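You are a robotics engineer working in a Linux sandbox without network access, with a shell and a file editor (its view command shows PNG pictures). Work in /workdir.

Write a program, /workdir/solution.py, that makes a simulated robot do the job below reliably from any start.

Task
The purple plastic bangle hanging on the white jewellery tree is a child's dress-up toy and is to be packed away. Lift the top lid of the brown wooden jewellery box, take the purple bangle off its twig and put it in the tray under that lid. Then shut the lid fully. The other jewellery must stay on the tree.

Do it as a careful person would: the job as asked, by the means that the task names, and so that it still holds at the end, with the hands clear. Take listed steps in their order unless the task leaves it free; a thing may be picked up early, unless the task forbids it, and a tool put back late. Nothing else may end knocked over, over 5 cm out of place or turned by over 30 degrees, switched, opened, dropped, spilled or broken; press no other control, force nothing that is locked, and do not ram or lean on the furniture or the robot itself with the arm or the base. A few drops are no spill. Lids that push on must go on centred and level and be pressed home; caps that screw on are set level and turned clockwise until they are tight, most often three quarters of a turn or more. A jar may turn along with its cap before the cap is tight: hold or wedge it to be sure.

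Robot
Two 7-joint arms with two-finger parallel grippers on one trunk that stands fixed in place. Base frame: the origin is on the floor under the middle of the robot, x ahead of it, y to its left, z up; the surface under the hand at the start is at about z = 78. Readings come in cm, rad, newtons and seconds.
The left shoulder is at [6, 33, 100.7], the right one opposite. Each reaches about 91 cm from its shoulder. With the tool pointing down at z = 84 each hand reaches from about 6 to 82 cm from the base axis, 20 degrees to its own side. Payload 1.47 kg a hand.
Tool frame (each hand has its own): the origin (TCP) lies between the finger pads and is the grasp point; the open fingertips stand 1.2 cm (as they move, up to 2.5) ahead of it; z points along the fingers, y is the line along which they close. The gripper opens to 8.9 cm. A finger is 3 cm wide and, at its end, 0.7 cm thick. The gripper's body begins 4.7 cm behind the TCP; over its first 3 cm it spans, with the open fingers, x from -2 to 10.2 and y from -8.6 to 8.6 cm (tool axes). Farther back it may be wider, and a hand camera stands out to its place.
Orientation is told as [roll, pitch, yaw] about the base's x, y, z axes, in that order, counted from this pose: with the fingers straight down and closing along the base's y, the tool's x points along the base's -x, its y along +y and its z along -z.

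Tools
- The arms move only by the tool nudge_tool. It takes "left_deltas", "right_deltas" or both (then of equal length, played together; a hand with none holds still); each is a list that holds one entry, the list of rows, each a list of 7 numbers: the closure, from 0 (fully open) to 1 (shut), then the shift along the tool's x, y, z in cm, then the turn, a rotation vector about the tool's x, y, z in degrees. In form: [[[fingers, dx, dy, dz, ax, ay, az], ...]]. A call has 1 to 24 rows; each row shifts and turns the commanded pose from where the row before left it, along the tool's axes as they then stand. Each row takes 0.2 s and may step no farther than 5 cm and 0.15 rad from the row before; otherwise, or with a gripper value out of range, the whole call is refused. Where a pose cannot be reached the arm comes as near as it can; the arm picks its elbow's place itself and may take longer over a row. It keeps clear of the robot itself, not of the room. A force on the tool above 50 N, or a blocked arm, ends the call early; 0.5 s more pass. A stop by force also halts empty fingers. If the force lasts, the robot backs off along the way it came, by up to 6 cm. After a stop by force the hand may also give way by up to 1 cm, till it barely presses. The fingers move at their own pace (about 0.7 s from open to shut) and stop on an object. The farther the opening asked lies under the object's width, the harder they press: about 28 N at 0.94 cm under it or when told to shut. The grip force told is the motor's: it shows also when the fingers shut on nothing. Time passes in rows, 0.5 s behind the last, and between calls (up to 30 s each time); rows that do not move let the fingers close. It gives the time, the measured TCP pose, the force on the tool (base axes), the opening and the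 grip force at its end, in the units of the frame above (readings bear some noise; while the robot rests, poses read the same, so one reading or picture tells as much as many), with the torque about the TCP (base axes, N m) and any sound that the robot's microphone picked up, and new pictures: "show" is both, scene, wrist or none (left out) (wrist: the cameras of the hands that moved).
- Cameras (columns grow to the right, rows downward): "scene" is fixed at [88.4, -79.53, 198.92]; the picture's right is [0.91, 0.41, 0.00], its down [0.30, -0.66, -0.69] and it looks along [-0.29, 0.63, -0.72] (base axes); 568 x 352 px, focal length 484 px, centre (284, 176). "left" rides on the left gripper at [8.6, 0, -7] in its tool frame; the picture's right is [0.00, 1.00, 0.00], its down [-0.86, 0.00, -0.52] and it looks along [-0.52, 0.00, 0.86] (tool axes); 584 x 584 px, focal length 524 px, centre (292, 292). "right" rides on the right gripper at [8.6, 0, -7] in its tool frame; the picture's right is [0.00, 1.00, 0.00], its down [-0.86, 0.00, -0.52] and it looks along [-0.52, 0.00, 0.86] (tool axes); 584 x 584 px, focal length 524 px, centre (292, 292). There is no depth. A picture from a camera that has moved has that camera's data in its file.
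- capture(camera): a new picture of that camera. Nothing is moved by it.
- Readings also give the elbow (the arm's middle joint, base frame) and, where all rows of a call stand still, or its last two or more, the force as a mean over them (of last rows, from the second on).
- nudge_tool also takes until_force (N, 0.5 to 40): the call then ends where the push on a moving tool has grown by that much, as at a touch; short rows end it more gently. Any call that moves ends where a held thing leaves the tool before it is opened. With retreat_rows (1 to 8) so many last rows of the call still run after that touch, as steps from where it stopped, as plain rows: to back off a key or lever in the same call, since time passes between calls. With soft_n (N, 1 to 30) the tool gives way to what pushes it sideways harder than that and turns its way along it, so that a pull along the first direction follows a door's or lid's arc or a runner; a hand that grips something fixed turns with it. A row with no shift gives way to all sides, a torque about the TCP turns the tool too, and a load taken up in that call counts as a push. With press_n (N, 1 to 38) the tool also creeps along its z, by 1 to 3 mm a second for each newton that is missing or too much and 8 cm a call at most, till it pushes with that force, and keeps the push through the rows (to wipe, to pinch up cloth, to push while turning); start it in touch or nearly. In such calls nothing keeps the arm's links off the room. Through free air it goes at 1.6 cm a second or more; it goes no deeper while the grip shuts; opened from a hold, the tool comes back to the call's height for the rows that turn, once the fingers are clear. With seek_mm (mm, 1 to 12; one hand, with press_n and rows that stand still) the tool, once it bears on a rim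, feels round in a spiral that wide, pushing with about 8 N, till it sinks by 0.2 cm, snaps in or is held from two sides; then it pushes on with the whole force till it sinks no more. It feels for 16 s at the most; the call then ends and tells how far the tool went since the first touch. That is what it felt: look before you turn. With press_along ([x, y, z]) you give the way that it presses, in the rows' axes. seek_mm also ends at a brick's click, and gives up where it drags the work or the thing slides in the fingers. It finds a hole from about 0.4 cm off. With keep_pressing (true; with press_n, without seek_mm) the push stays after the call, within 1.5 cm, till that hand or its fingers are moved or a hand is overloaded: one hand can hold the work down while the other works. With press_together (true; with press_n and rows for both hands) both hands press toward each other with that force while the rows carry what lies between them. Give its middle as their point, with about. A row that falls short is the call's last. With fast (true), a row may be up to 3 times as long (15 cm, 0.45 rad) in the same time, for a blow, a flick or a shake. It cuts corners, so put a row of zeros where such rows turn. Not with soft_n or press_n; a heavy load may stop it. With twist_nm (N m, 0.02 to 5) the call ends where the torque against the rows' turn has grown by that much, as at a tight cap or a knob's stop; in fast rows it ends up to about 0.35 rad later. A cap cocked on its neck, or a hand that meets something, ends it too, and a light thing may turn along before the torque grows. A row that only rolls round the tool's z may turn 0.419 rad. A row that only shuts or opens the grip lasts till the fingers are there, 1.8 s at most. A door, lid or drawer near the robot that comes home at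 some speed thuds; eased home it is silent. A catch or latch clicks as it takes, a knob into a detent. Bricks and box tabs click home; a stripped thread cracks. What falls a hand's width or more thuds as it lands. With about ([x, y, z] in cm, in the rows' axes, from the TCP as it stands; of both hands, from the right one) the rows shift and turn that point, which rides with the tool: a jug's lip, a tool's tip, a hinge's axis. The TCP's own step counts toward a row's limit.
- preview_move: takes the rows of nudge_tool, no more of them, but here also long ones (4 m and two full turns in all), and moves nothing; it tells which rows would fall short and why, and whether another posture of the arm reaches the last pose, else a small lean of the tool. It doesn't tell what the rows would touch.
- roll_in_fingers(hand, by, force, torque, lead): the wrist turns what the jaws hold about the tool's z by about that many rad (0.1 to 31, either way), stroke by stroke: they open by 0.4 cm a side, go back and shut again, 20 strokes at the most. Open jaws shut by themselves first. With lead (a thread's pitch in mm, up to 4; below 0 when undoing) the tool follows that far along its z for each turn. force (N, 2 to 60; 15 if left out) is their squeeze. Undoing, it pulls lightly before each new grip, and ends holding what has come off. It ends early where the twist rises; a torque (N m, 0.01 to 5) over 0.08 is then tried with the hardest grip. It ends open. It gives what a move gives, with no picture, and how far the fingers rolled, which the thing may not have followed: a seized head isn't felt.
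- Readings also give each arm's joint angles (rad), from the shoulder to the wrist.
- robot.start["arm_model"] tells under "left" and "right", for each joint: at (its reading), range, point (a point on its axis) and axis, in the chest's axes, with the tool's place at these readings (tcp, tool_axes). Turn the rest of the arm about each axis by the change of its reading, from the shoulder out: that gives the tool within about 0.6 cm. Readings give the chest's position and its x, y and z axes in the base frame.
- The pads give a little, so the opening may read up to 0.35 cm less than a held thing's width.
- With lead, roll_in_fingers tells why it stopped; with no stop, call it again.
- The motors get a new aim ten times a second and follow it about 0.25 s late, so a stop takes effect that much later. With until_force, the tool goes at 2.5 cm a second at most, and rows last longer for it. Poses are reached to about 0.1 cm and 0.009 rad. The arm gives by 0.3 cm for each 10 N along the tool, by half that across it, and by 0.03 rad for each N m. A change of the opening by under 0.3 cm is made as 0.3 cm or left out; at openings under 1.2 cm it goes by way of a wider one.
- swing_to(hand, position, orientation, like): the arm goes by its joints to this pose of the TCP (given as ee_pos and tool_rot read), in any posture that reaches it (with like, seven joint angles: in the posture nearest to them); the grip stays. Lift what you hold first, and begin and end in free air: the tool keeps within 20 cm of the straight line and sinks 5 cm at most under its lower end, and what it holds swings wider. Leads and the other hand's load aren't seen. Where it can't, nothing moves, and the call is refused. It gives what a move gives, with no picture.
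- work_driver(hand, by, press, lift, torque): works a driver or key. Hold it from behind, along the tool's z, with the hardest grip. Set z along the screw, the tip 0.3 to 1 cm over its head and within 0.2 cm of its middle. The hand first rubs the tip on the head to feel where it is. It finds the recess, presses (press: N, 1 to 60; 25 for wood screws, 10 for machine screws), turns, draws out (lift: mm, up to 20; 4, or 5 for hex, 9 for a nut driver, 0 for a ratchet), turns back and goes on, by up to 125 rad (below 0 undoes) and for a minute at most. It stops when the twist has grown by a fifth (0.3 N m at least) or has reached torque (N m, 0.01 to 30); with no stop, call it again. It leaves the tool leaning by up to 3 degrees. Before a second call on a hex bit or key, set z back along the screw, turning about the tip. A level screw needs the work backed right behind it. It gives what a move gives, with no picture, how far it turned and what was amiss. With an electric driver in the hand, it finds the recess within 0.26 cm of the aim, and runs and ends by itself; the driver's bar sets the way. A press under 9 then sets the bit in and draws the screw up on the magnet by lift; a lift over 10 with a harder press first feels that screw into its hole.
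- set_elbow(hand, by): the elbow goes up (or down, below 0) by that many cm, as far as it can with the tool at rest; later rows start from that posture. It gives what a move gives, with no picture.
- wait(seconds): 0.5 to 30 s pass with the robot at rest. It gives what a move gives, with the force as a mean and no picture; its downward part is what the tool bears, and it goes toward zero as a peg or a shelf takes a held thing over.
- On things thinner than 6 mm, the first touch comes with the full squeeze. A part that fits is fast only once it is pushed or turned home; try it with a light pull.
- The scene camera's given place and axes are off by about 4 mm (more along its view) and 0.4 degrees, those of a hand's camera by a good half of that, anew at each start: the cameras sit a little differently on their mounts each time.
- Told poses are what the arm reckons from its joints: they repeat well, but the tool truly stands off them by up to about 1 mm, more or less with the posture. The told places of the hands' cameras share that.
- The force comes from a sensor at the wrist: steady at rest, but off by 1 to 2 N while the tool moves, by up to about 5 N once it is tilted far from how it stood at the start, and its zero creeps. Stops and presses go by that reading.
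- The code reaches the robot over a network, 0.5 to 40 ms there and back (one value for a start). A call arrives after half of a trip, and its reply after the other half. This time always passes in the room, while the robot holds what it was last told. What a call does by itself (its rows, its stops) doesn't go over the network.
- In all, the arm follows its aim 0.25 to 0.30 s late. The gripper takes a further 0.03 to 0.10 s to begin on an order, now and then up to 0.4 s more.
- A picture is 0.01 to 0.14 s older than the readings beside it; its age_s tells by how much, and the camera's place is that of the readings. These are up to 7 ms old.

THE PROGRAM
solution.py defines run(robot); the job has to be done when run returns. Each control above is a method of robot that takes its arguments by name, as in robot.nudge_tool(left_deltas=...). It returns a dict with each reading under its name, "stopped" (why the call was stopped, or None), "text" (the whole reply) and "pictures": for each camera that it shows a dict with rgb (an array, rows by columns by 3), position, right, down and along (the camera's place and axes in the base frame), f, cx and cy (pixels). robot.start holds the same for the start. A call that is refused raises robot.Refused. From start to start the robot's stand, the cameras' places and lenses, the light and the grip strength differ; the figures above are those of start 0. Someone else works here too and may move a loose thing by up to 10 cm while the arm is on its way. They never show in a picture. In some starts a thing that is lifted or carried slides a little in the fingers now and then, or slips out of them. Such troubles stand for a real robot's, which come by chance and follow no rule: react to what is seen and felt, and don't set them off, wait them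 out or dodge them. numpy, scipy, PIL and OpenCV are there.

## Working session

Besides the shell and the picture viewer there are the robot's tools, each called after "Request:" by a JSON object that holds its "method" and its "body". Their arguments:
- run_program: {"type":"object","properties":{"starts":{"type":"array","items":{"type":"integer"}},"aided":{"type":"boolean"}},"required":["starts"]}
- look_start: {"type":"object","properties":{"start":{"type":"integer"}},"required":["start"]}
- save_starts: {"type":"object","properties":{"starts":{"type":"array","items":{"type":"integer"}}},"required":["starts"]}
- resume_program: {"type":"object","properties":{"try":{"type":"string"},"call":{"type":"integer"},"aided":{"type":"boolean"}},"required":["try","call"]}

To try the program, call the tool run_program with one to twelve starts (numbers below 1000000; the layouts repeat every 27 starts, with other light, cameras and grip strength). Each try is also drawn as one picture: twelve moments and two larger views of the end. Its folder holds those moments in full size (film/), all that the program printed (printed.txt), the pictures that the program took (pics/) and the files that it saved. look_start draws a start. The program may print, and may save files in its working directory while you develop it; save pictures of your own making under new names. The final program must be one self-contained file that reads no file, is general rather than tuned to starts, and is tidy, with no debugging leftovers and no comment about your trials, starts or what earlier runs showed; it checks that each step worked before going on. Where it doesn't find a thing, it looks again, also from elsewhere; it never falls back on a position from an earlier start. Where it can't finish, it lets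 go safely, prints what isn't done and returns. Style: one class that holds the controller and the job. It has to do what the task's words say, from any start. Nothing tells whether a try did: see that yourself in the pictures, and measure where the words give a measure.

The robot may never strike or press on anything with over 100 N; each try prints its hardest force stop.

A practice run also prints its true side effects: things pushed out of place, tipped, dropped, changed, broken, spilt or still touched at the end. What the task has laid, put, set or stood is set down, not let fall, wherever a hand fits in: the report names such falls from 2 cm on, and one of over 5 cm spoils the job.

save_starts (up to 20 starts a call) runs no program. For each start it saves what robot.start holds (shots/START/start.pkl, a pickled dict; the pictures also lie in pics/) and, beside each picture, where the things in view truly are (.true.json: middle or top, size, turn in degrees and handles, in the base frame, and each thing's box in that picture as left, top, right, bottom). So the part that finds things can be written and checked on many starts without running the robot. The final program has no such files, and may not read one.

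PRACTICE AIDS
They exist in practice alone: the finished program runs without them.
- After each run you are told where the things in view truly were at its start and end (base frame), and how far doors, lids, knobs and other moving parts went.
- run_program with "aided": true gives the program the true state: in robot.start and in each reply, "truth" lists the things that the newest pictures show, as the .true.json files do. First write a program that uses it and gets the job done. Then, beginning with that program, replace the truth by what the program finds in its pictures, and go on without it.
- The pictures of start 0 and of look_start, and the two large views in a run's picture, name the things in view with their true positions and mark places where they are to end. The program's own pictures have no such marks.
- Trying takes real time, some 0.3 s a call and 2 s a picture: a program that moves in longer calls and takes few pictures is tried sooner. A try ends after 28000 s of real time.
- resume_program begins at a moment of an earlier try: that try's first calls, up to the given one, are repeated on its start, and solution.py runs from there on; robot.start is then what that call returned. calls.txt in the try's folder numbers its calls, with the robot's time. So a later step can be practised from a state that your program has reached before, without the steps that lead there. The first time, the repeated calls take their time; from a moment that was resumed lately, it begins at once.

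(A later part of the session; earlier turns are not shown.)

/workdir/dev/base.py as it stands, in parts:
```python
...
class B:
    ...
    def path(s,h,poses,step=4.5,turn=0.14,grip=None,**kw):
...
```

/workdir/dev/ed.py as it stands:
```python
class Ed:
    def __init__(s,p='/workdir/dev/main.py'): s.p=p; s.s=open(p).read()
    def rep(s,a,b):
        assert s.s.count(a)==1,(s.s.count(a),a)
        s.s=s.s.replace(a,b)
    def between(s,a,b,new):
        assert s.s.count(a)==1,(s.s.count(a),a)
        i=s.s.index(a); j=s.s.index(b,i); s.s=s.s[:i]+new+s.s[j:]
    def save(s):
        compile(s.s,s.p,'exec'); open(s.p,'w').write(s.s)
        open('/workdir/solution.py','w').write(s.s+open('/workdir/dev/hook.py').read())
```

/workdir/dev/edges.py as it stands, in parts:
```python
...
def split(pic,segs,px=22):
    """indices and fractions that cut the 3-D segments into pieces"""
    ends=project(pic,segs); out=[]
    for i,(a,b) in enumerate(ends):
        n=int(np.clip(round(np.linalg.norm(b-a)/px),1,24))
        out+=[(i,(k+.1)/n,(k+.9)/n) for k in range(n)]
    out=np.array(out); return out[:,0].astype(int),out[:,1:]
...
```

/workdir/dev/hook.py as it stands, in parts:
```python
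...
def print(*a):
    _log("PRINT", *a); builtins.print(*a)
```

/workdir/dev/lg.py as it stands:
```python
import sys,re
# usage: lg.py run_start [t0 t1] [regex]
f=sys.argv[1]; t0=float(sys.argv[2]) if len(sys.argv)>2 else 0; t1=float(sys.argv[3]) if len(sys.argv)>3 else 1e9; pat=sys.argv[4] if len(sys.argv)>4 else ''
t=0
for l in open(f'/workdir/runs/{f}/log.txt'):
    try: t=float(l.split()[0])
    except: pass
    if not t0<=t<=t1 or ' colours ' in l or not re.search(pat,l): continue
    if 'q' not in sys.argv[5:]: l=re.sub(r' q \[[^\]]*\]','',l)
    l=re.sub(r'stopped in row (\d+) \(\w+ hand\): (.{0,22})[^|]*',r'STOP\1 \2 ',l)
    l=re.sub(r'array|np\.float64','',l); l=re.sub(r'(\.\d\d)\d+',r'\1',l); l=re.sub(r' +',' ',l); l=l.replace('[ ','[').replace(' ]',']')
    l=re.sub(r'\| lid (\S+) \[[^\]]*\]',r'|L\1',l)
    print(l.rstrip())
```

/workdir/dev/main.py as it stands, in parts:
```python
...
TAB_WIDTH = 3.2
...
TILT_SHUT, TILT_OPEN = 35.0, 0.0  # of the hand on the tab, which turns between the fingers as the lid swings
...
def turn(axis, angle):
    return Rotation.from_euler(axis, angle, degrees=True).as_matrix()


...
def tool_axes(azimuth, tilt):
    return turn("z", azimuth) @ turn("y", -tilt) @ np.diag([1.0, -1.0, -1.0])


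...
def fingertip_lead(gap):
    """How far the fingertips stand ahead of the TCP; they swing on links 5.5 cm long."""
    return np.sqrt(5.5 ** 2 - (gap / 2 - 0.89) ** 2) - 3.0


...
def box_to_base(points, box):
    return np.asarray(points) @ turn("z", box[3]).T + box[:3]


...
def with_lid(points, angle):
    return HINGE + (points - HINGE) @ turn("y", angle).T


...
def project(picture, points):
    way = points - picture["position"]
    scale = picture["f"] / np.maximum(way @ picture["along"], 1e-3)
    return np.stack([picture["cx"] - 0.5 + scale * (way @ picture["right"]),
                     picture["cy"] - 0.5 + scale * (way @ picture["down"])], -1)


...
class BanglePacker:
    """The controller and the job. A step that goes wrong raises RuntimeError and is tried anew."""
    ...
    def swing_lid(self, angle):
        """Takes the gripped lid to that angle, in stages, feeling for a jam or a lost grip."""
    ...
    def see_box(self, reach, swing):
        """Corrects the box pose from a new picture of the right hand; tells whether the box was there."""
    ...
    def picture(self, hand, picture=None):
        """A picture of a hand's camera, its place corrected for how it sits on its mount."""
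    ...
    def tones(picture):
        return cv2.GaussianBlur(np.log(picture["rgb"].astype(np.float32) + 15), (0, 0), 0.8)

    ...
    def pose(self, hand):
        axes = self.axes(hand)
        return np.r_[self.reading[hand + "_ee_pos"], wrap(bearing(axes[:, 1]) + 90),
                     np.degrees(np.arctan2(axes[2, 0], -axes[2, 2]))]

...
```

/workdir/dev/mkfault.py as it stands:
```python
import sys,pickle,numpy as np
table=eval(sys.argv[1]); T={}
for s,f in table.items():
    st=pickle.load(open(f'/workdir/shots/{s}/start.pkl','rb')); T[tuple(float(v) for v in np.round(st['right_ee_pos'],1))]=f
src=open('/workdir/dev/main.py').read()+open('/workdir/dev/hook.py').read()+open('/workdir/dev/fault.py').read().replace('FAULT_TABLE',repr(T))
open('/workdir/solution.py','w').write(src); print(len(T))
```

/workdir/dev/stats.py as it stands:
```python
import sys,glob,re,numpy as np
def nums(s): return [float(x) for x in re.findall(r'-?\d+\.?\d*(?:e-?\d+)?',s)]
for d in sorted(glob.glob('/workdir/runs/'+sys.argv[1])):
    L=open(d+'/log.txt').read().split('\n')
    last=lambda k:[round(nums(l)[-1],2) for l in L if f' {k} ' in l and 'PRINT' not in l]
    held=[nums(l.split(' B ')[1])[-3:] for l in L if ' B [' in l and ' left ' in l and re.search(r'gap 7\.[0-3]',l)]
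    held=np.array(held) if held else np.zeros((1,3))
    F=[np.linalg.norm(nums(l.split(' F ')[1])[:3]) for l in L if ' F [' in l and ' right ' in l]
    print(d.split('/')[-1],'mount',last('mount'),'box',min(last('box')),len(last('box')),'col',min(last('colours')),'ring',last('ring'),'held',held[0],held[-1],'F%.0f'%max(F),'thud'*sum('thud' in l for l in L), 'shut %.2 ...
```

```bash
cd /workdir; cat > dev/tabdrift.py <<'E'
import sys,glob,re,numpy as np
sys.path.insert(0,'/workdir/dev')
import main as M
def nums(s): return [float(x) for x in re.findall(r'-?\d+\.?\d*(?:e-?\d+)?',s)]
np.set_printoptions(precision=2,suppress=True,linewidth=200)
for d in sorted(glob.glob('/workdir/runs/'+sys.argv[1])):
    out=[]
    for l in open(d+'/log.txt'):
        if ' move right ' in l and '| lid' in l:
            g=np.array(nums(l.split('move right')[1])[:10]); pose=g[:5]+g[5:]
            lid=nums(l.split('| lid')[1])[:4]; F=nums(l.split(' F ')[1])[:3]
            v=M.turn('z',pose[3])@(M.with_lid(M.TAB_GRIP,lid[0])-M.HINGE)+np.array(lid[1:])
            t=(v-pose[:3])@M.tool_axes(*pose[3:])
            if np.linalg.norm(t)<3.3: out.append('L%.0f(%.2f,%.2f)'%(lid[0],t[0],t[2]-M.fingertip_lead(3.2)))
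    print(d[-9:],' '.join(out))
E
python3 dev/tabdrift.py '014_*'; python3 dev/tabdrift.py '012_start3[0-3]'
```

```text
14_start0 L-0(0.97,-0.52) L32(1.08,-0.64) L66(1.25,-0.72) L98(1.44,-0.71) L98(0.89,-0.73) L65(0.66,-0.71) L34(0.57,-0.63) L2(0.44,-0.45) L-0(0.43,-0.43)
14_start1 L-0(0.95,-0.60) L32(0.98,-0.60) L66(1.25,-0.67) L97(1.43,-0.68) L98(0.85,-0.69) L64(0.59,-0.68) L33(0.39,-0.56) L1(0.32,-0.28) L-0(0.34,-0.27)
14_start2 L-0(0.93,-0.52) L-0(0.93,-0.53) L-0(0.94,-0.56) L33(1.06,-0.66) L66(1.22,-0.69) L98(1.44,-0.69) L98(0.88,-0.79) L65(0.61,-0.78) L33(0.41,-0.59) L1(0.43,-0.36) L-0(0.42,-0.32)
14_start5 L-0(0.97,-0.93) L2(0.89,-1.00) L-0(0.82,-0.60) L33(1.01,-0.70) L66(1.25,-0.74) L98(1.74,-0.67) L98(0.89,-0.58) L65(0.63,-0.68) L34(0.45,-0.57) L1(0.40,-0.32) L-0(0.40,-0.29)
14_start8 L-0(0.84,-0.66) L33(1.08,-0.74) L66(1.32,-0.85) L98(1.53,-0.81) L98(0.92,-0.78) L65(0.70,-0.75) L34(0.44,-0.66) L1(0.36,-0.32) L-0(0.36,-0.32)
2_start30 L-0(0.04,-0.41) L32(0.06,-0.37) L65(0.11,-0.41) L97(0.22,-0.40) L98(0.07,-0.64) L66(-0.12,-0.66) L34(-0.25,-0.65) L2(-0.33,-0.56) L0(-0.33,-0.55)
2_start31 L-0(0.27,-0.64) L33(0.41,-0.67) L66(0.52,-0.68) L98(0.59,-0.68) L98(0.07,-0.54) L66(-0.08,-0.52) L34(-0.17,-0.51) L2(-0.23,-0.41) L-0(-0.23,-0.41)
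2_start32 L-0(0.02,-0.56) L32(0.14,-0.52) L65(0.27,-0.56) L98(0.41,-0.53) L98(0.10,-0.52) L66(0.04,-0.67) L34(-0.26,-0.59) L2(-0.33,-0.54) L0(-0.34,-0.55)
2_start33 L-0(0.03,-0.56) L32(0.10,-0.60) L65(0.19,-0.57) L98(0.36,-0.49) L98(0.06,-0.73) L66(-0.05,-0.64) L33(-0.26,-0.73) L2(-0.43,-0.64) L-0(-0.41,-0.62)
```

```bash
cd /workdir/dev; python3 - <<'E'
from ed import Ed
e=Ed()
e.rep('TAB_GRIP = np.array([-8.6, 0.0, 12.9])','TAB_GRIP = np.array([-8.25, 0.0, 12.9])')
e.rep('TILT_SHUT, TILT_OPEN = 35.0, 0.0','TILT_SHUT, TILT_OPEN = 35.0, 10.0')
e.rep('(0.85, 0.0, fingertip_lead(TAB_WIDTH) - 0.5)','(0.9, 0.0, fingertip_lead(TAB_WIDTH) - 0.15)')
e.rep('self.swing_lid(min(self.box[4], 3.0))','self.swing_lid(min(self.box[4], 4.0))')
e.save()
E
cd ..; python3 dev/mkfault.py "{2:('drag',-4.0,-10.0,-10.0), 4:('drag',10.0,0.0,0.0)}"
```

```text
2
```

Request:
{"method": "run_program", "body": {"starts": [0,1,8,2,4], "aided": true}}

```text
start 0: the program ran to its end; ended at 111 s after 59 calls; force stops 0; side effects: none; picture: runs/015_start0/film.png
truly, at the start (base frame, cm): jewellery box lid middle [44.0, -9.0, 90.9], turned to -0.0 degrees (shut 0.0, open 98.0); purple bangle middle [82.4, 16.7, 109.0], turned -113.0 degrees; top tray of the jewellery box top [44.0, -9.0, 87.4], turned -90.0 degrees; upper drawer of the jewellery box middle [42.0, -9.0, 84.1], slid to 0.0 (shut 0.0, open 10.0); jewellery box middle [44.0, -9.0, 84.2], turned -90.0 degrees; lower drawer of the jewellery box middle [42.0, -9.0, 79.9], slid to 0.0 (shut 0.0, open 10.0)
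truly, at the end (base frame, cm): jewellery box lid middle [43.7, -8.9, 90.9], turned to -0.0 degrees (shut 0.0, open 98.0); purple bangle middle [43.3, -8.7, 88.0], turned 90.0 degrees; top tray of the jewellery box top [43.8, -8.9, 87.4], turned -90.0 degrees; upper drawer of the jewellery box middle [41.8, -8.9, 84.1], slid to 0.0 (shut 0.0, open 10.0); jewellery box middle [43.8, -8.9, 84.2], turned -90.0 degrees; lower drawer of the jewellery box middle [41.8, -8.9, 79.9], slid to 0.0 (shut 0.0, open 10.0); twig offcut middle [56.5, 29.4, 78.2], turned -82.0 degrees; pencil middle [60.0, 15.0, 78.4], turned -82.0 degrees; twig offcut middle [60.9, 38.6, 78.2], turned -60.0 degrees; twig offcut middle [65.8, 32.4, 78.4], turned -140.0 degrees
truly, parts that move: jewellery box lid turns from 0 (shut) to 98 (open) degrees: -0 at the start, -0 to 98 on the way, -0 at the end; upper drawer of the jewellery box slides from 0 (shut) to 100 (open) mm: 0 at the start, 0 to 0 on the way, 0 at the end; lower drawer of the jewellery box slides from 0 (shut) to 100 (open) mm: 0 at the start, 0 to 0 on the way, 0 at the end
Done: the bangle lies in the tray and the lid is shut.

start 1: the program ran to its end; ended at 114 s after 59 calls; force stops 0; side effects: none; picture: runs/015_start1/film.png
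truly, at the start (base frame, cm): jewellery box lid middle [49.0, -14.0, 90.9], turned to -0.0 degrees (shut 0.0, open 98.0); purple bangle middle [87.4, 11.7, 109.0], turned -113.0 degrees; top tray of the jewellery box top [49.0, -14.0, 87.4], turned -90.0 degrees
truly, at the end (base frame, cm): jewellery box lid middle [48.9, -13.6, 90.9], turned to -0.0 degrees (shut 0.0, open 98.0); purple bangle middle [48.2, -13.6, 88.0], turned 90.0 degrees; top tray of the jewellery box top [49.0, -13.6, 87.4], turned -90.0 degrees; upper drawer of the jewellery box middle [47.0, -13.6, 84.1], slid to 0.0 (shut 0.0, open 10.0); jewellery box middle [49.0, -13.6, 84.2], turned -90.0 degrees; lower drawer of the jewellery box middle [47.0, -13.6, 79.9], slid to 0.0 (shut 0.0, open 10.0); twig offcut middle [61.5, 24.4, 78.2], turned -82.0 degrees; twig offcut middle [65.9, 33.6, 78.2], turned -60.0 degrees; pencil middle [65.0, 10.0, 78.4], turned -82.0 degrees; twig offcut middle [70.8, 27.4, 78.4], turned -140.0 degrees
truly, parts that move: jewellery box lid turns from 0 (shut) to 98 (open) degrees: -0 at the start, -0 to 98 on the way, -0 at the end; upper drawer of the jewellery box slides from 0 (shut) to 100 (open) mm: 0 at the start, 0 to 0 on the way, 0 at the end; lower drawer of the jewellery box slides from 0 (shut) to 100 (open) mm: 0 at the start, 0 to 0 on the way, 0 at the end
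Done: the bangle lies in the tray and the lid is shut.

start 8: the program ran to its end; ended at 112 s after 59 calls; force stops 0; side effects: none; picture: runs/015_start8/film.png
truly, at the start (base frame, cm): jewellery box lid middle [44.0, -14.0, 90.9], turned to -0.0 degrees (shut 0.0, open 98.0); purple bangle middle [82.4, 11.7, 109.0], turned -113.0 degrees; top tray of the jewellery box top [44.0, -14.0, 87.4], turned -90.0 degrees; upper drawer of the jewellery box middle [42.0, -14.0, 84.1], slid to 0.0 (shut 0.0, open 10.0); jewellery box middle [44.0, -14.0, 84.2], turned -90.0 degrees
truly, at the end (base frame, cm): jewellery box lid middle [43.9, -14.0, 90.9], turned to -0.0 degrees (shut 0.0, open 98.0); purple bangle middle [43.1, -14.1, 88.0], turned 89.0 degrees; top tray of the jewellery box top [44.0, -14.0, 87.4], turned -91.0 degrees; upper drawer of the jewellery box middle [42.0, -14.0, 84.1], slid to 0.0 (shut 0.0, open 10.0); jewellery box middle [44.0, -14.0, 84.2], turned -91.0 degrees; lower drawer of the jewellery box middle [42.0, -14.0, 79.9], slid to 0.0 (shut 0.0, open 10.0); twig offcut middle [56.5, 24.4, 78.2], turned -82.0 degrees; twig offcut middle [60.9, 33.6, 78.2], turned -60.0 degrees; twig offcut middle [65.8, 27.4, 78.4], turned -140.0 degrees; pencil middle [60.0, 10.0, 78.4], turned -82.0 degrees
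truly, parts that move: jewellery box lid turns from 0 (shut) to 98 (open) degrees: -0 at the start, -0 to 98 on the way, -0 at the end; upper drawer of the jewellery box slides from 0 (shut) to 100 (open) mm: 0 at the start, 0 to 0 on the way, 0 at the end; lower drawer of the jewellery box slides from 0 (shut) to 100 (open) mm: 0 at the start, 0 to 0 on the way, 0 at the end
Done: the bangle lies in the tray and the lid is shut.

start 2: the program ran to its end; ended at 129 s after 72 calls; force stops 0; side effects: jewellery box was pushed out of place; picture: runs/015_start2/film.png
truly, at the start (base frame, cm): jewellery box lid middle [44.0, -14.0, 90.9], turned to -0.0 degrees (shut 0.0, open 98.0); purple bangle middle [82.4, 11.7, 109.0], turned -113.0 degrees; top tray of the jewellery box top [44.0, -14.0, 87.4], turned -90.0 degrees; upper drawer of the jewellery box middle [42.0, -14.0, 84.1], slid to 0.0 (shut 0.0, open 10.0); jewellery box middle [44.0, -14.0, 84.2], turned -90.0 degrees
truly, at the end (base frame, cm): jewellery box lid middle [40.2, -23.5, 90.9], turned to -0.0 degrees (shut 0.0, open 98.0); purple bangle middle [39.3, -22.5, 88.0], turned 83.0 degrees; top tray of the jewellery box top [40.2, -23.5, 87.4], turned -96.0 degrees; upper drawer of the jewellery box middle [38.3, -23.3, 84.1], slid to 0.0 (shut 0.0, open 10.0); jewellery box middle [40.2, -23.5, 84.2], turned -96.0 degrees; lower drawer of the jewellery box middle [38.3, -23.3, 79.9], slid to 0.0 (shut 0.0, open 10.0); twig offcut middle [56.5, 24.4, 78.2], turned -82.0 degrees; twig offcut middle [60.9, 33.6, 78.2], turned -60.0 degrees; pencil middle [60.0, 10.0, 78.4], turned -82.0 degrees
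truly, parts that move: jewellery box lid turns from 0 (shut) to 98 (open) degrees: -0 at the start, -0 to 98 on the way, -0 at the end; upper drawer of the jewellery box slides from 0 (shut) to 100 (open) mm: 0 at the start, 0 to 0 on the way, 0 at the end; lower drawer of the jewellery box slides from 0 (shut) to 100 (open) mm: 0 at the start, 0 to 0 on the way, 0 at the end
Done: the bangle lies in the tray and the lid is shut.

start 4: the program ran to its end; ended at 94 s after 77 calls; force stops 0; side effects: jewellery box was pushed out of place; picture: runs/015_start4/film.png
truly, at the start (base frame, cm): jewellery box lid middle [49.0, -14.0, 90.9], turned to -0.0 degrees (shut 0.0, open 98.0); purple bangle middle [87.4, 11.7, 109.0], turned -113.0 degrees; top tray of the jewellery box top [49.0, -14.0, 87.4], turned -90.0 degrees; upper drawer of the jewellery box middle [47.0, -14.0, 84.1], slid to 0.0 (shut 0.0, open 10.0)
truly, at the end (base frame, cm): jewellery box lid middle [58.8, -14.1, 90.9], turned to -0.0 degrees (shut 0.0, open 98.0); purple bangle middle [87.4, 11.7, 109.0], turned -113.0 degrees; top tray of the jewellery box top [58.9, -14.1, 87.4], turned -90.0 degrees; upper drawer of the jewellery box middle [56.9, -14.1, 84.1], slid to 0.0 (shut 0.0, open 10.0); jewellery box middle [58.9, -14.1, 84.2], turned -90.0 degrees; twig offcut middle [61.5, 24.4, 78.2], turned -82.0 degrees; lower drawer of the jewellery box middle [56.9, -14.1, 79.9], slid to 0.0 (shut 0.0, open 10.0); twig offcut middle [65.9, 33.6, 78.2], turned -60.0 degrees; pencil middle [65.0, 10.0, 78.4], turned -82.0 degrees; twig offcut middle [70.8, 27.4, 78.4], turned -140.0 degrees
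truly, parts that move: jewellery box lid turns from 0 (shut) to 98 (open) degrees: -0 at the start, -0 to -0 on the way, -0 at the end; upper drawer of the jewellery box slides from 0 (shut) to 100 (open) mm: 0 at the start, 0 to 0 on the way, 0 at the end; lower drawer of the jewellery box slides from 0 (shut) to 100 (open) mm: 0 at the start, 0 to 0 on the way, 0 at the end
Trying to open the lid: the tab is not in the fingers
Trying to open the lid: the tab is not in the fingers
Trying to open the lid: the tab is not in the fingers
Trying to open the lid: the tab is not in the fingers
Trying to open the lid: the tab is not in the fingers
Not done: open the lid; put the bangle in the tray; shut the lid.
```

```bash
cd /workdir; python3 dev/stats.py '015_*'; python3 dev/tabdrift.py '015_*'; python3 dev/lg.py 015_start4 10 50 'right|box' q | cut -c1-190 | sed 's/ B \[.*//'; ls runs/015_start4/pics | head -30
```

```text
015_start0 mount [0.91, 0.84] box 0.83 9 col 0.93 ring [0.8, 1.0, 0.98, 0.02, 1.0] held [-0.03  0.    0.85] [-0.2   0.    0.06] F5  shut 0.07
015_start1 mount [0.88, 0.88] box 0.8 9 col 0.94 ring [0.91, 1.0, 0.99, 0.83, 0.99] held [0.19 0.01 0.97] [ 0.25 -0.    0.99] F6  shut -0.12
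015_start2 mount [0.84, 0.94] box 0.0 13 col 0.96 ring [0.86, 1.0, 0.99, 0.48, 1.0] held [-0.13 -0.03  0.94] [-0.37 -0.02 -0.81] F5  shut -0.16
015_start4 mount [0.88, 0.97] box 0.6 24 col 0.99 ring [] held [0. 0. 0.] [0. 0. 0.] F6  shut -2.57
015_start8 mount [0.81, 0.81] box 0.79 9 col 0.96 ring [0.79, 1.0, 0.99, 0.92, 1.0] held [-0.03  0.01  1.08] [0.03 0.   1.11] F6  shut 0.02
15_start0 L-0(1.06,-0.18) L32(1.00,-0.14) L64(0.96,-0.15) L97(0.94,-0.16) L98(0.95,-0.39) L66(0.86,-0.45) L35(0.83,-0.40) L4(0.84,-0.28) L-0(0.84,-0.25)
15_start1 L-0(0.91,-0.19) L32(0.94,-0.14) L65(0.95,-0.18) L97(0.97,-0.21) L98(0.87,-0.31) L66(0.77,-0.31) L34(0.76,-0.29) L4(0.68,-0.26) L-0(0.76,-0.20)
15_start2 L-0(0.99,-0.24) L-0(0.96,-0.21) L-0(1.02,-0.19) L32(1.01,-0.13) L64(0.90,-0.16) L97(0.90,-0.18) L98(0.97,-0.22) L66(0.89,-0.26) L35(0.89,-0.28) L4(0.88,-0.25) L-0(0.92,-0.23)
15_start4 L-0(1.10,-0.29) L-0(1.09,-0.45)
15_start8 L-0(0.88,-0.31) L32(0.94,-0.26) L65(0.96,-0.27) L97(1.01,-0.27) L98(1.00,-0.22) L66(0.94,-0.26) L34(0.90,-0.31) L4(0.81,-0.32) L-0(0.78,-0.34)
10.4 move right [38.74 -14.32 116.6 -0.42 35.] err [0.08 -0.05 -0. 0.16 0.01] F [-0.1, -0.3, -0.9] gap 8.88 q [0.13 -0.78 0.38 2.3 -0.01 1.03 0.49] |L-0.0
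10.4 box [48.83 -14.14 77.86 -0.31 -0.19] 0.96
12.0 move right [34.98 -14.06 102.61 -0.31 45.05] err [-0.07 -0.02 0. -0.23 -0.07] F [0.5, -0.5, -1.0] gap 5.0 q [0.23 -1.06 0.58 2.86 0.02 0.61 0.71] |L-0.0
12.0 box [48.99 -14.18 77.73 -0.23 0.15] 0.93
13.8 move right [37.25 -14.13 94.09 -0.23 34.96] err [0.03 0.07 0.02 0.01 0.16] F [0.2, -0.7, -0.7] gap 5.0 q [0.14 -0.74 0.62 2.89 0.03 0.4 0.7] |L-0.0
15.8 move right [38.68 -14.13 92.04 -0.23 34.96] err [-0.07 -0.04 0.01 0.01 -0.18] F [0.2, -0.5, -0.9] gap 5.0 q [0.05 -0.64 0.68 2.89 -0. 0.3 0.72] |L-0.0
17.0 grip right 2.2 gap 3.18 F [-1.0, 0.5, -0.7] |L-0.0
21.7 move right [48.68 -14.13 92. -0.23 35.] err [-0.17 -0.05 -0.09 0.09 0.12] F [-5.6, -0.5, 1.2] gap 3.18 q [-0.45 -0.32 0.92 2.64 -0.25 0.15 0.75] |L-0.0
23.3 grip right 5.0 gap 4.96 F [-0.3, -0.4, -0.8] |L-0.0
24.7 move right [44.77 -14.17 97.23 -0.14 35.12] err [0.17 -0.01 -0.09 0. 0.] F [0.3, -0.6, -0.9] gap 4.96 q [-0.09 -0.52 0.63 2.68 -0.04 0.36 0.59] |L-0.0
26.2 move right [44.94 -14.18 113. -0.14 35.12] err [0.09 0.04 0.1 0. 0.] F [0.1, -0.7, -0.9] gap 4.96 q [-0. -0.62 0.45 2.31 0.01 0.84 0.45] |L-0.0
27.1 move right [38.57 -14.13 116.46 -0.23 35.] err [-0.04 0. -0.07 0.07 0.01] F [-0.1, -0.5, -1.2] gap 8.88 q [0.07 -0.81 0.42 2.31 0.04 1.04 0.45] |L-0.0
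27.1 box [51.49 -14.2 77.73 -0.93 -0.77] 0.75
29.0 move right [37.63 -13.98 102.3 -0.93 45.2] err [0.03 -0.03 0.04 -0.08 -0.28] F [0.3, -0.5, -1.1] gap 4.96 q [0.11 -0.96 0.63 2.83 0.07 0.52 0.65] |L-0.0
29.0 box [50.22 -14.22 77.72 -0.7 -2.43] 0.62
30.0 move right [36.32 -14.05 101.79 -0.7 45.62] err [-0.01 0.03 0.04 -0.42 0.1] F [0.3, -0.6, -1.3] gap 4.96 q [0.15 -1.02 0.65 2.87 0.09 0.53 0.67] |L-0.0
30.0 box [49.65 -14.23 77.73 -0.28 -1.75] 0.64
31.8 move right [37.87 -14.17 93.54 -0.28 35.45] err [-0.05 0.03 -0.16 0.17 0.25] F [-0.1, -0.8, -0.9] gap 4.96 q [0.07 -0.73 0.69 2.9 0.09 0.36 0.66] |L-0.0
33.8 move right [39.32 -14.18 91.5 -0.28 35.45] err [0.07 0.08 0.1 0.12 -0.04] F [-0.1, -0.6, -0.8] gap 4.96 q [-0.02 -0.62 0.74 2.89 0.06 0.24 0.67] |L-0.0
34.9 grip right 2.2 gap 2.15 F [-0.1, -0.6, -0.7] |L-0.0
36.3 grip right 5.0 gap 4.96 F [0.1, -0.7, -0.7] |L-0.0
37.6 move right [35.62 -14.09 96.89 -0.15 35.41] err [-0.08 -0.07 -0.01 0.18 -0.23] F [0.2, -0.8, -0.8] gap 4.96 q [0.18 -0.88 0.6 2.87 0.12 0.56 0.62] |L-0.0
39.2 move right [35.54 -14.16 113. 0.02 35.18] err [0.06 -0.06 0.07 -0.11 -0.06] F [0.3, -0.1, -1.2] gap 4.96 q [0.13 -0.92 0.43 2.45 0.07 1.01 0.48] |L-0.0
40.2 move right [39.23 -14.18 116.47 -0.28 35.] err [0.04 0.07 0.01 0.19 0.01] F [0.1, -0.7, -0.8] gap 8.88 q [0.07 -0.78 0.42 2.29 0.04 1.02 0.45] |L-0.0
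40.2 box [51.72 -14.24 77.73 -0.36 -0.52] 0.82
41.7 move right [37.86 -14.16 102.38 -0.36 45.13] err [-0.06 0.07 0.01 -0.21 0.19] F [-0.1, -1.0, -1.1] gap 4.96 q [0.12 -0.96 0.62 2.84 0.06 0.5 0.64] |L-0.0
41.7 box [50.18 -14.25 77.68 -0.31 -0.1] 0.65
42.7 move right [36.34 -14.17 102.46 -0.31 45.03] err [-0.01 -0.04 -0.02 -0.18 0.18] F [-0.1, -0.7, -1.2] gap 4.96 q [0.16 -1.02 0.61 2.86 0.07 0.55 0.65] |L-0.0
42.7 box [49.74 -14.25 77.69 -0.28 -1.24] 0.65
44.5 move right [37.97 -14.19 93.64 -0.28 35.32] err [0.01 0.06 -0.01 0.47 -0.19] F [0.4, -0.3, -0.9] gap 4.96 q [0.08 -0.72 0.66 2.89 0.08 0.37 0.65] |L-0.0
46.5 move right [39.41 -14.2 91.6 -0.28 35.32] err [-0.02 -0.03 -0. 0.01 0.09] F [0.4, -0.8, -1.0] gap 4.96 q [-0.02 -0.62 0.74 2.89 0.04 0.24 0.68] |L-0.0
47.8 grip right 2.2 gap 2.15 F [0.3, -0.8, -1.1] |L-0.0
49.2 grip right 5.0 gap 4.96 F [0.3, -0.7, -1.2] |L-0.0
000_left.json
000_left.png
000_right.json
000_right.png
000_scene.json
000_scene.png
005_right.json
005_right.png
007_right.json
007_right.png
019_right.json
019_right.png
021_right.json
021_right.png
023_right.json
023_right.png
033_right.json
033_right.png
035_right.json
035_right.png
037_right.json
037_right.png
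047_right.json
047_right.png
049_right.json
049_right.png
052_right.json
052_right.png
062_right.json
062_right.png
```

```bash
cd /workdir; cat runs/015_start4/pics/019_right.json; cat > dev/t_box3.py <<'E'
import sys,json,pickle,numpy as np,cv2
sys.path.insert(0,'/workdir/dev')
import main as M
np.set_printoptions(precision=2,suppress=True,linewidth=200)
def load(path):
    j=json.load(open(path+'.json')); p={k:(np.array(v) if isinstance(v,list) else v) for k,v in j.items()}
    p['rgb']=cv2.imread(path+'.png')[...,::-1].copy(); return p
E
python3 - <<'E'
import cv2,numpy as np
a=[cv2.imread(f'/workdir/runs/015_start4/pics/{n}_right.png') for n in ('019','021')]
cv2.imwrite('/tmp/v.png',np.hstack(a))
E
grep mount runs/015_start4/log.txt
```

```text
{"position": [41.48, -14.14, 127.05], "right": [-0.0021, -1.0, 0.0038], "down": [-0.9976, 0.0019, -0.0684], "along": [0.0684, -0.004, -0.9976], "f": 524.5, "cx": 292.0, "cy": 292.0, "age_s": 0.017}0.0 mount [ 0.18  0.08 -0.16] 0.875
0.0 mount [-0.    0.1  -0.16] 0.96875
```

View /tmp/v.png

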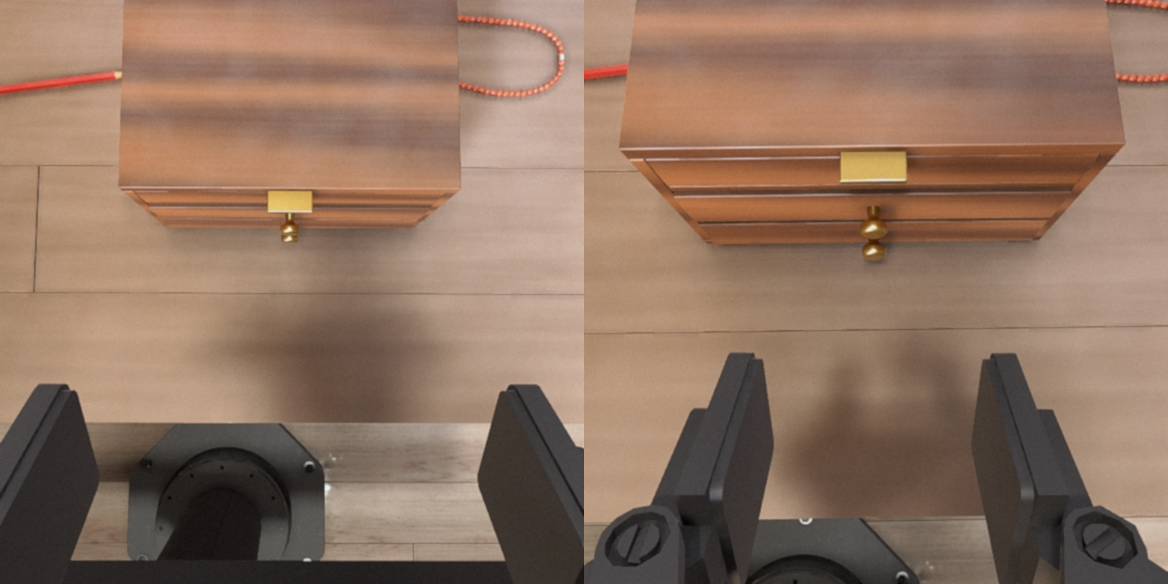

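```bash
cd /workdir; cat > dev/t_box3.py <<'E'
import sys,json,glob,re,pickle,numpy as np,cv2
sys.path.insert(0,'/workdir/dev')
import main as M
np.set_printoptions(precision=2,suppress=True,linewidth=200)
def nums(s): return [float(x) for x in re.findall(r'-?\d+\.?\d*(?:e-?\d+)?',s)]
def load(path):
    j=json.load(open(path+'.json')); p={k:(np.array(v) if isinstance(v,list) else v) for k,v in j.items()}
    p['rgb']=cv2.imread(path+'.png')[...,::-1].copy(); return p
def cases(pattern):
    for d in sorted(glob.glob('/workdir/runs/'+pattern)):
        L=open(d+'/log.txt').read().split('\n')
        B=[nums(l.split(' box ')[1])[:5] for l in L if ' box ' in l and 'PRINT' not in l and 'None' not in l]
        P=sorted(f[:-4] for f in glob.glob(d+'/pics/*_right.png'))
        if len(B)!=9 or len(P)!=10: continue
        mount=np.array(nums([l for l in L if ' mount ' in l][0].split('mount')[1])[:3])
        for k,(pi,gap) in enumerate(zip((0,1,2,3,4,5,7,8,9),(8.88,8.88,5,8.88,8.88,8.88,8.88,5,5))):
            yield d,k,P[pi],gap,mount,np.array(B[k])
class Fake:
    start={}
    def capture(s,camera): return {'pictures':{camera:s.p}}
def packer(path,gap,mount):
    r=Fake(); r.p=load(path); b=M.BanglePacker(r); b.reading={'right_finger_gap':gap}; b.mount['right']=mount; return b
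E
cat > /tmp/c.py <<'E'
import sys; sys.path.insert(0,'/workdir/dev')
from t_box3 import *
import itertools
def contrast(b,p,box):
    g=np.array(list(itertools.product(np.linspace(-8.9,-7.9,3),np.linspace(-1.1,1.1,5),[12.87])))
    t=b.tones(p); out=[]
    for dy in (0,-3.1,3.1):
        px=np.float32(M.project(p,M.box_to_base(M.with_lid(g+(0,dy,0),box[4]),box)))[None]
        out.append(cv2.remap(t,px,None,cv2.INTER_LINEAR,borderMode=cv2.BORDER_REPLICATE)[0].mean(0))
    c=out[0]
    return min(np.linalg.norm(c-out[1]),np.linalg.norm(c-out[2])), min((c[1]-c[2])-(o[1]-o[2]) for o in out[1:]), px[0].mean(0)
R={}
for pat in ('010_*','012_*','014_*','015_*'):
  for d,k,path,gap,mount,box in cases(pat):
    if k in (4,5): continue
    b=packer(path,gap,mount); p=b.picture('right'); a,y,px=contrast(b,p,box)
    R.setdefault((k,pat>'013'),[]).append((a,y,*px))
for k,v in sorted(R.items()):
    v=np.array(v); print(k,len(v),'dist',np.sort(v[:,0])[:5],np.median(v[:,0]).round(2),'yellow',np.sort(v[:,1])[:5],np.median(v[:,1]).round(2),v[:,2:].mean(0))
b=packer('/workdir/runs/015_start4/pics/019_right',8.88,np.array([.18,.08,-.16])); print(contrast(b,b.picture('right'),np.array([51.49,-14.2,77.73,-.93,-.77])))
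E
python3 /tmp/c.py
```

```text
(0, False) 21 dist [0.74 0.77 0.77 0.79 0.79] 0.88 yellow [0.09 0.1  0.1  0.13 0.13] 0.19 [394.65 180.01]
(0, True) 6 dist [0.89 0.89 1.08 1.08 1.1 ] 1.08 yellow [0.07 0.07 0.17 0.17 0.21] 0.17 [382.03 150.17]
(1, False) 21 dist [0.69 0.71 0.77 0.77 0.79] 0.99 yellow [0.1  0.12 0.18 0.24 0.29] 0.35 [246.78 342.63]
(1, True) 6 dist [0.93 1.03 1.11 1.23 1.36] 1.17 yellow [0.25 0.26 0.29 0.32 0.34] 0.3 [247.42 339.72]
(2, False) 21 dist [1.07 1.07 1.08 1.11 1.13] 1.16 yellow [-0.01 -0.01  0.01  0.02  0.02] 0.04 [201.93 265.91]
(2, True) 6 dist [1.16 1.16 1.19 1.19 1.22] 1.19 yellow [0.15 0.17 0.17 0.18 0.23] 0.18 [222.2  318.04]
(3, False) 21 dist [0.32 0.32 0.33 0.34 0.34] 0.35 yellow [0.34 0.35 0.36 0.37 0.37] 0.39 [198.58 366.02]
(3, True) 6 dist [0.32 0.32 0.34 0.35 0.39] 0.35 yellow [0.35 0.36 0.39 0.39 0.39] 0.39 [197.02 365.97]
(6, False) 21 dist [0.31 0.32 0.32 0.33 0.33] 0.36 yellow [0.35 0.36 0.36 0.36 0.37] 0.39 [199.66 365.74]
(6, True) 6 dist [0.31 0.32 0.36 0.36 0.39] 0.36 yellow [0.34 0.36 0.39 0.4  0.41] 0.39 [199.54 364.47]
(7, False) 21 dist [0.18 0.18 0.18 0.21 0.23] 0.26 yellow [0.23 0.24 0.25 0.27 0.28] 0.28 [200.75 273.11]
(7, True) 6 dist [0.29 0.29 0.31 0.32 0.35] 0.31 yellow [0.29 0.3  0.32 0.36 0.4 ] 0.34 [220.88 238.33]
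(8, False) 21 dist [1.03 1.04 1.06 1.06 1.07] 1.12 yellow [-0.01 -0.    0.02  0.03  0.03] 0.06 [201.97 274.2 ]
(8, True) 6 dist [1.09 1.1  1.14 1.2  1.25] 1.17 yellow [0.12 0.14 0.15 0.16 0.24] 0.15 [219.81 322.37]
(np.float32(0.13701947), np.float32(-0.007973194), array([243.2 , 304.76], dtype=float32))
```

```bash
cd /workdir; cat > /tmp/d.py <<'E'
import sys,time; sys.path.insert(0,'/workdir/dev')
from t_box3 import *
from multiprocessing import Pool
cv2.setNumThreads(1)
def one(a):
    i,(d,k,path,gap,mount,box)=a; rng=np.random.default_rng(i); out=[]
    for n in range(4):
        r=rng.uniform(2.5,10); t=rng.uniform(0,2*np.pi) if n>1 else (0,np.pi)[n]+rng.normal()*0.05
        b=packer(path,gap,mount); b.box=box+np.array([r*np.cos(t),r*np.sin(t),0,rng.normal()*(5 if n>1 else 0.5),0]); g=b.box.copy()
        ok=b.see_box(*((12.,20.) if gap>8 else (2.,4.)))
        e=b.box-box
        out.append((k,'none' if not ok else 'ok' if np.abs(e[:2]).max()<0.6 and abs(e[3])<2 and abs(e[4])<4 else 'WRONG',d[-10:],g-box,e))
    return out
C=[c for pat in ('014_*','015_*','012_start2*') for c in cases(pat) if c[1] in (1,2,3,7,8)]
t0=time.time()
with Pool(2) as P: R=sum(P.map(one,list(enumerate(C))),[])
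from collections import Counter
print(sorted(Counter((r[0],r[1]) for r in R).items()),time.time()-t0)
for r in R:
    if r[1]=='WRONG': print(r)
E
OMP_NUM_THREADS=1 OPENBLAS_NUM_THREADS=1 python3 /tmp/d.py
```

```text
[((1, 'WRONG'), 12), ((1, 'ok'), 24), ((2, 'WRONG'), 16), ((2, 'none'), 19), ((2, 'ok'), 1), ((3, 'WRONG'), 2), ((3, 'ok'), 34), ((7, 'WRONG'), 4), ((7, 'none'), 32), ((8, 'WRONG'), 24), ((8, 'none'), 11), ((8, 'ok'), 1)] 51.14079308509827
(1, 'WRONG', '014_start0', array([-2.62,  0.07,  0.  ,  0.18,  0.  ]), array([-0.68,  0.02,  0.  ,  0.06,  0.16]))
(2, 'WRONG', '014_start0', array([-9.61, -0.44,  0.  ,  0.22,  0.  ]), array([-7.4 ,  0.  ,  0.  ,  0.19,  0.16]))
(2, 'WRONG', '014_start0', array([-7.33,  4.7 ,  0.  ,  1.82,  0.  ]), array([-7.39,  3.03,  0.  , -0.07, -1.58]))
(2, 'WRONG', '014_start0', array([ 0.06, -2.71,  0.  ,  2.73,  0.  ]), array([ 0.27, -0.66,  0.  , -0.02, -3.44]))
(3, 'WRONG', '014_start0', array([-3.18, -0.29,  0.  ,  0.57,  0.  ]), array([-1.04, -0.01, -0.  ,  0.16,  0.39]))
(8, 'WRONG', '014_start0', array([ 9.57, -0.08,  0.  ,  0.83,  0.  ]), array([ 8.06, -0.05,  0.16,  0.02, -0.81]))
(8, 'WRONG', '014_start0', array([-3.1 ,  0.25,  0.  , -0.  ,  0.  ]), array([-0.85,  0.01,  0.01, -0.01,  0.01]))
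(1, 'WRONG', '014_start1', array([ 8.52, -0.56,  0.  , -0.12,  0.  ]), array([ 7.61, -0.01, -0.  ,  0.04, -0.31]))
(1, 'WRONG', '014_start1', array([-4.64, -0.26,  0.  ,  0.05,  0.  ]), array([-6.14, -0.04,  0.  ,  0.51,  1.85]))
(2, 'WRONG', '014_start1', array([ 6.51,  0.58,  0.  , -1.28,  0.  ]), array([ 8.06,  0.01,  0.1 ,  0.1 , -0.56]))
(7, 'WRONG', '014_start1', array([ 4.94, -0.33,  0.  , -0.68,  0.  ]), array([ 2.85,  0.03,  0.01, -0.6 , -0.21]))
(8, 'WRONG', '014_start1', array([ 9.03,  0.11,  0.  , -0.83,  0.  ]), array([ 8.05,  0.11,  0.1 ,  0.09, -0.46]))
(8, 'WRONG', '014_start1', array([-8.32, -0.48,  0.  , -0.23,  0.  ]), array([-7.13, -0.04, -0.  , -0.79, -0.1 ]))
(8, 'WRONG', '014_start1', array([ 7.8 , -4.4 ,  0.  , -1.97,  0.  ]), array([ 8.15, -3.68,  0.  ,  0.15, -0.46]))
(1, 'WRONG', '014_start8', array([ 9.66, -0.35,  0.  , -0.39,  0.  ]), array([ 7.67, -0.  ,  0.  ,  0.44, -0.87]))
(2, 'WRONG', '014_start8', array([-2.71,  0.04,  0.  , -0.26,  0.  ]), array([-0.62, -0.  , -0.02, -0.06,  0.15]))
(8, 'WRONG', '014_start8', array([ 8.72, -0.43,  0.  , -0.79,  0.  ]), array([ 8.06, -0.26,  0.07,  0.04, -0.45]))
(8, 'WRONG', '014_start8', array([-8.95,  0.16,  0.  ,  0.62,  0.  ]), array([-7.31,  0.23, -0.01,  0.06,  0.1 ]))
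(8, 'WRONG', '014_start8', array([-1.73, -8.03,  0.  ,  5.12,  0.  ]), array([ 0.1 , -5.93, -0.21,  0.05, -3.25]))
(8, 'WRONG', '014_start8', array([-0.16, -6.79,  0.  , -4.38,  0.  ]), array([ 0.1 , -5.9 , -0.22,  0.05, -3.25]))
(1, 'WRONG', '015_start0', array([ 7.69,  0.3 ,  0.  , -0.72,  0.  ]), array([ 7.6 , -0.02, -0.  ,  0.02, -0.54]))
(1, 'WRONG', '015_start0', array([-2.84, -0.06,  0.  , -0.26,  0.  ]), array([-0.69,  0.01,  0.  ,  0.01,  0.13]))
(2, 'WRONG', '015_start0', array([6.75, 0.21, 0.  , 0.52, 0.  ]), array([ 8.06,  0.  ,  0.16,  0.06, -0.88]))
(2, 'WRONG', '015_start0', array([-5.09, -0.46,  0.  , -0.19,  0.  ]), array([-5.91,  0.01, -0.  , -0.06,  0.09]))
(3, 'WRONG', '015_start0', array([-3.5 , -2.68,  0.  ,  4.63,  0.  ]), array([-1.03, -0.01, -0.  ,  0.21,  0.22]))
(7, 'WRONG', '015_start0', array([-1.33,  3.15,  0.  ,  5.33,  0.  ]), array([-0.  ,  0.8 , -0.  , -0.06,  0.04]))
(8, 'WRONG', '015_start0', array([5.65, 0.28, 0.  , 0.21, 0.  ]), array([ 6.29, -0.05,  0.  , -0.15, -0.11]))
(8, 'WRONG', '015_start0', array([-2.95, -0.1 ,  0.  , -0.73,  0.  ]), array([-0.85,  0.02,  0.01, -0.03, -0.  ]))
(8, 'WRONG', '015_start0', array([-8.11, -2.01,  0.  ,  3.16,  0.  ]), array([-7.12,  0.03,  0.  ,  0.57,  0.09]))
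(8, 'WRONG', '015_start0', array([ 8.43, -4.09,  0.  ,  2.64,  0.  ]), array([ 9.7 , -1.64, -0.  , -0.18,  0.61]))
(1, 'WRONG', '015_start1', array([-6.42, -0.13,  0.  , -0.24,  0.  ]), array([-6.14, -0.04,  0.  ,  0.49,  2.36]))
(2, 'WRONG', '015_start1', array([ 8.33,  0.63,  0.  , -0.89,  0.  ]), array([ 8.04,  0.01,  0.12,  0.11, -0.74]))
(2, 'WRONG', '015_start1', array([-3.17,  0.01,  0.  , -0.4 ,  0.  ]), array([-1.61,  0.  ,  0.  , -0.05, -0.07]))
(7, 'WRONG', '015_start1', array([0.8 , 3.93, 0.  , 4.15, 0.  ]), array([ 0.02,  1.62, -0.  , -0.29,  0.02]))
(8, 'WRONG', '015_start1', array([-2.04, -8.41,  0.  , -0.94,  0.  ]), array([ 0.22, -6.29, -0.25,  0.03, -3.07]))
(2, 'WRONG', '015_start8', array([ 6.12, -0.93,  0.  ,  0.58,  0.  ]), array([ 8.07, -0.03,  0.07,  0.08, -0.47]))
(2, 'WRONG', '015_start8', array([-7.83, -0.52,  0.  , -0.21,  0.  ]), array([-5.95,  0.02,  0.  , -0.06,  0.04]))
(2, 'WRONG', '015_start8', array([-3.82, -0.16,  0.  ,  3.54,  0.  ]), array([-1.61, -0.  ,  0.  , -0.01, -0.07]))
(8, 'WRONG', '015_start8', array([-4.49, -0.01,  0.  , -0.11,  0.  ]), array([-5.58,  0.1 ,  0.02, -0.29, -0.06]))
(8, 'WRONG', '015_start8', array([ 1.02, -4.16,  0.  , -4.28,  0.  ]), array([ 0.25, -2.35, -0.23,  0.06, -3.22]))
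(1, 'WRONG', '12_start27', array([ 4.27,  0.16,  0.  , -0.48,  0.  ]), array([ 4.84, -0.04, -0.  , -0.08,  0.18]))
(2, 'WRONG', '12_start27', array([9.27, 0.12, 0.  , 0.3 , 0.  ]), array([10.35,  0.14, -0.  ,  0.27, -1.16]))
(2, 'WRONG', '12_start27', array([-6.04, -0.23,  0.  ,  0.13,  0.  ]), array([-7.38, -0.35,  0.05,  0.39, -1.15]))
(8, 'WRONG', '12_start27', array([-7.38, -0.24,  0.  , -0.1 ,  0.  ]), array([-7.07,  0.25,  0.01, -1.24, -2.54]))
(8, 'WRONG', '12_start27', array([ 7.36, -5.36,  0.  ,  0.98,  0.  ]), array([ 9.27, -5.32,  0.  ,  0.08, -0.47]))
(8, 'WRONG', '12_start27', array([ 8.26, -5.14,  0.  ,  2.45,  0.  ]), array([10.38, -3.74, -0.  ,  0.25, -1.09]))
(1, 'WRONG', '12_start28', array([5.03, 0.19, 0.  , 0.58, 0.  ]), array([ 7.57,  0.  , -0.  ,  0.12, -0.48]))
(1, 'WRONG', '12_start28', array([-9.58, -0.69,  0.  ,  0.  ,  0.  ]), array([-7.51, -0.02,  0.  ,  0.43,  1.23]))
(2, 'WRONG', '12_start28', array([-5.52, -0.31,  0.  ,  0.07,  0.  ]), array([-7.45,  0.57,  0.11,  0.34, -2.31]))
(2, 'WRONG', '12_start28', array([-1.69,  3.14,  0.  ,  0.59,  0.  ]), array([-1.93,  1.51, -0.  ,  0.01, -0.93]))
(7, 'WRONG', '12_start28', array([-0.28, -3.04,  0.  ,  4.51,  0.  ]), array([-0.01, -0.92,  0.  ,  0.14, -0.04]))
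(8, 'WRONG', '12_start28', array([6.26, 0.09, 0.  , 0.09, 0.  ]), array([ 8.05,  0.01, -0.13,  0.1 ,  0.36]))
(8, 'WRONG', '12_start28', array([ 0.47,  3.6 ,  0.  , -3.06,  0.  ]), array([-0.01,  3.14, -0.  ,  0.02, -0.02]))
(1, 'WRONG', '12_start29', array([ 7.96, -0.43,  0.  , -0.38,  0.  ]), array([ 9.27,  0.1 ,  0.01,  0.14, -2.23]))
(1, 'WRONG', '12_start29', array([-2.94,  0.15,  0.  , -0.51,  0.  ]), array([-0.7 , -0.  ,  0.  ,  0.05,  0.09]))
(8, 'WRONG', '12_start29', array([-9.76, -0.4 ,  0.  ,  0.29,  0.  ]), array([-9.16,  1.57,  0.18,  0.22,  1.29]))
(8, 'WRONG', '12_start29', array([-1.95,  3.17,  0.  ,  1.88,  0.  ]), array([-0.04,  1.36,  0.  ,  0.04,  0.  ]))
(8, 'WRONG', '12_start29', array([ 6.84, -1.99,  0.  ,  1.06,  0.  ]), array([ 9.02, -0.55,  0.  ,  0.35, -2.11]))
```

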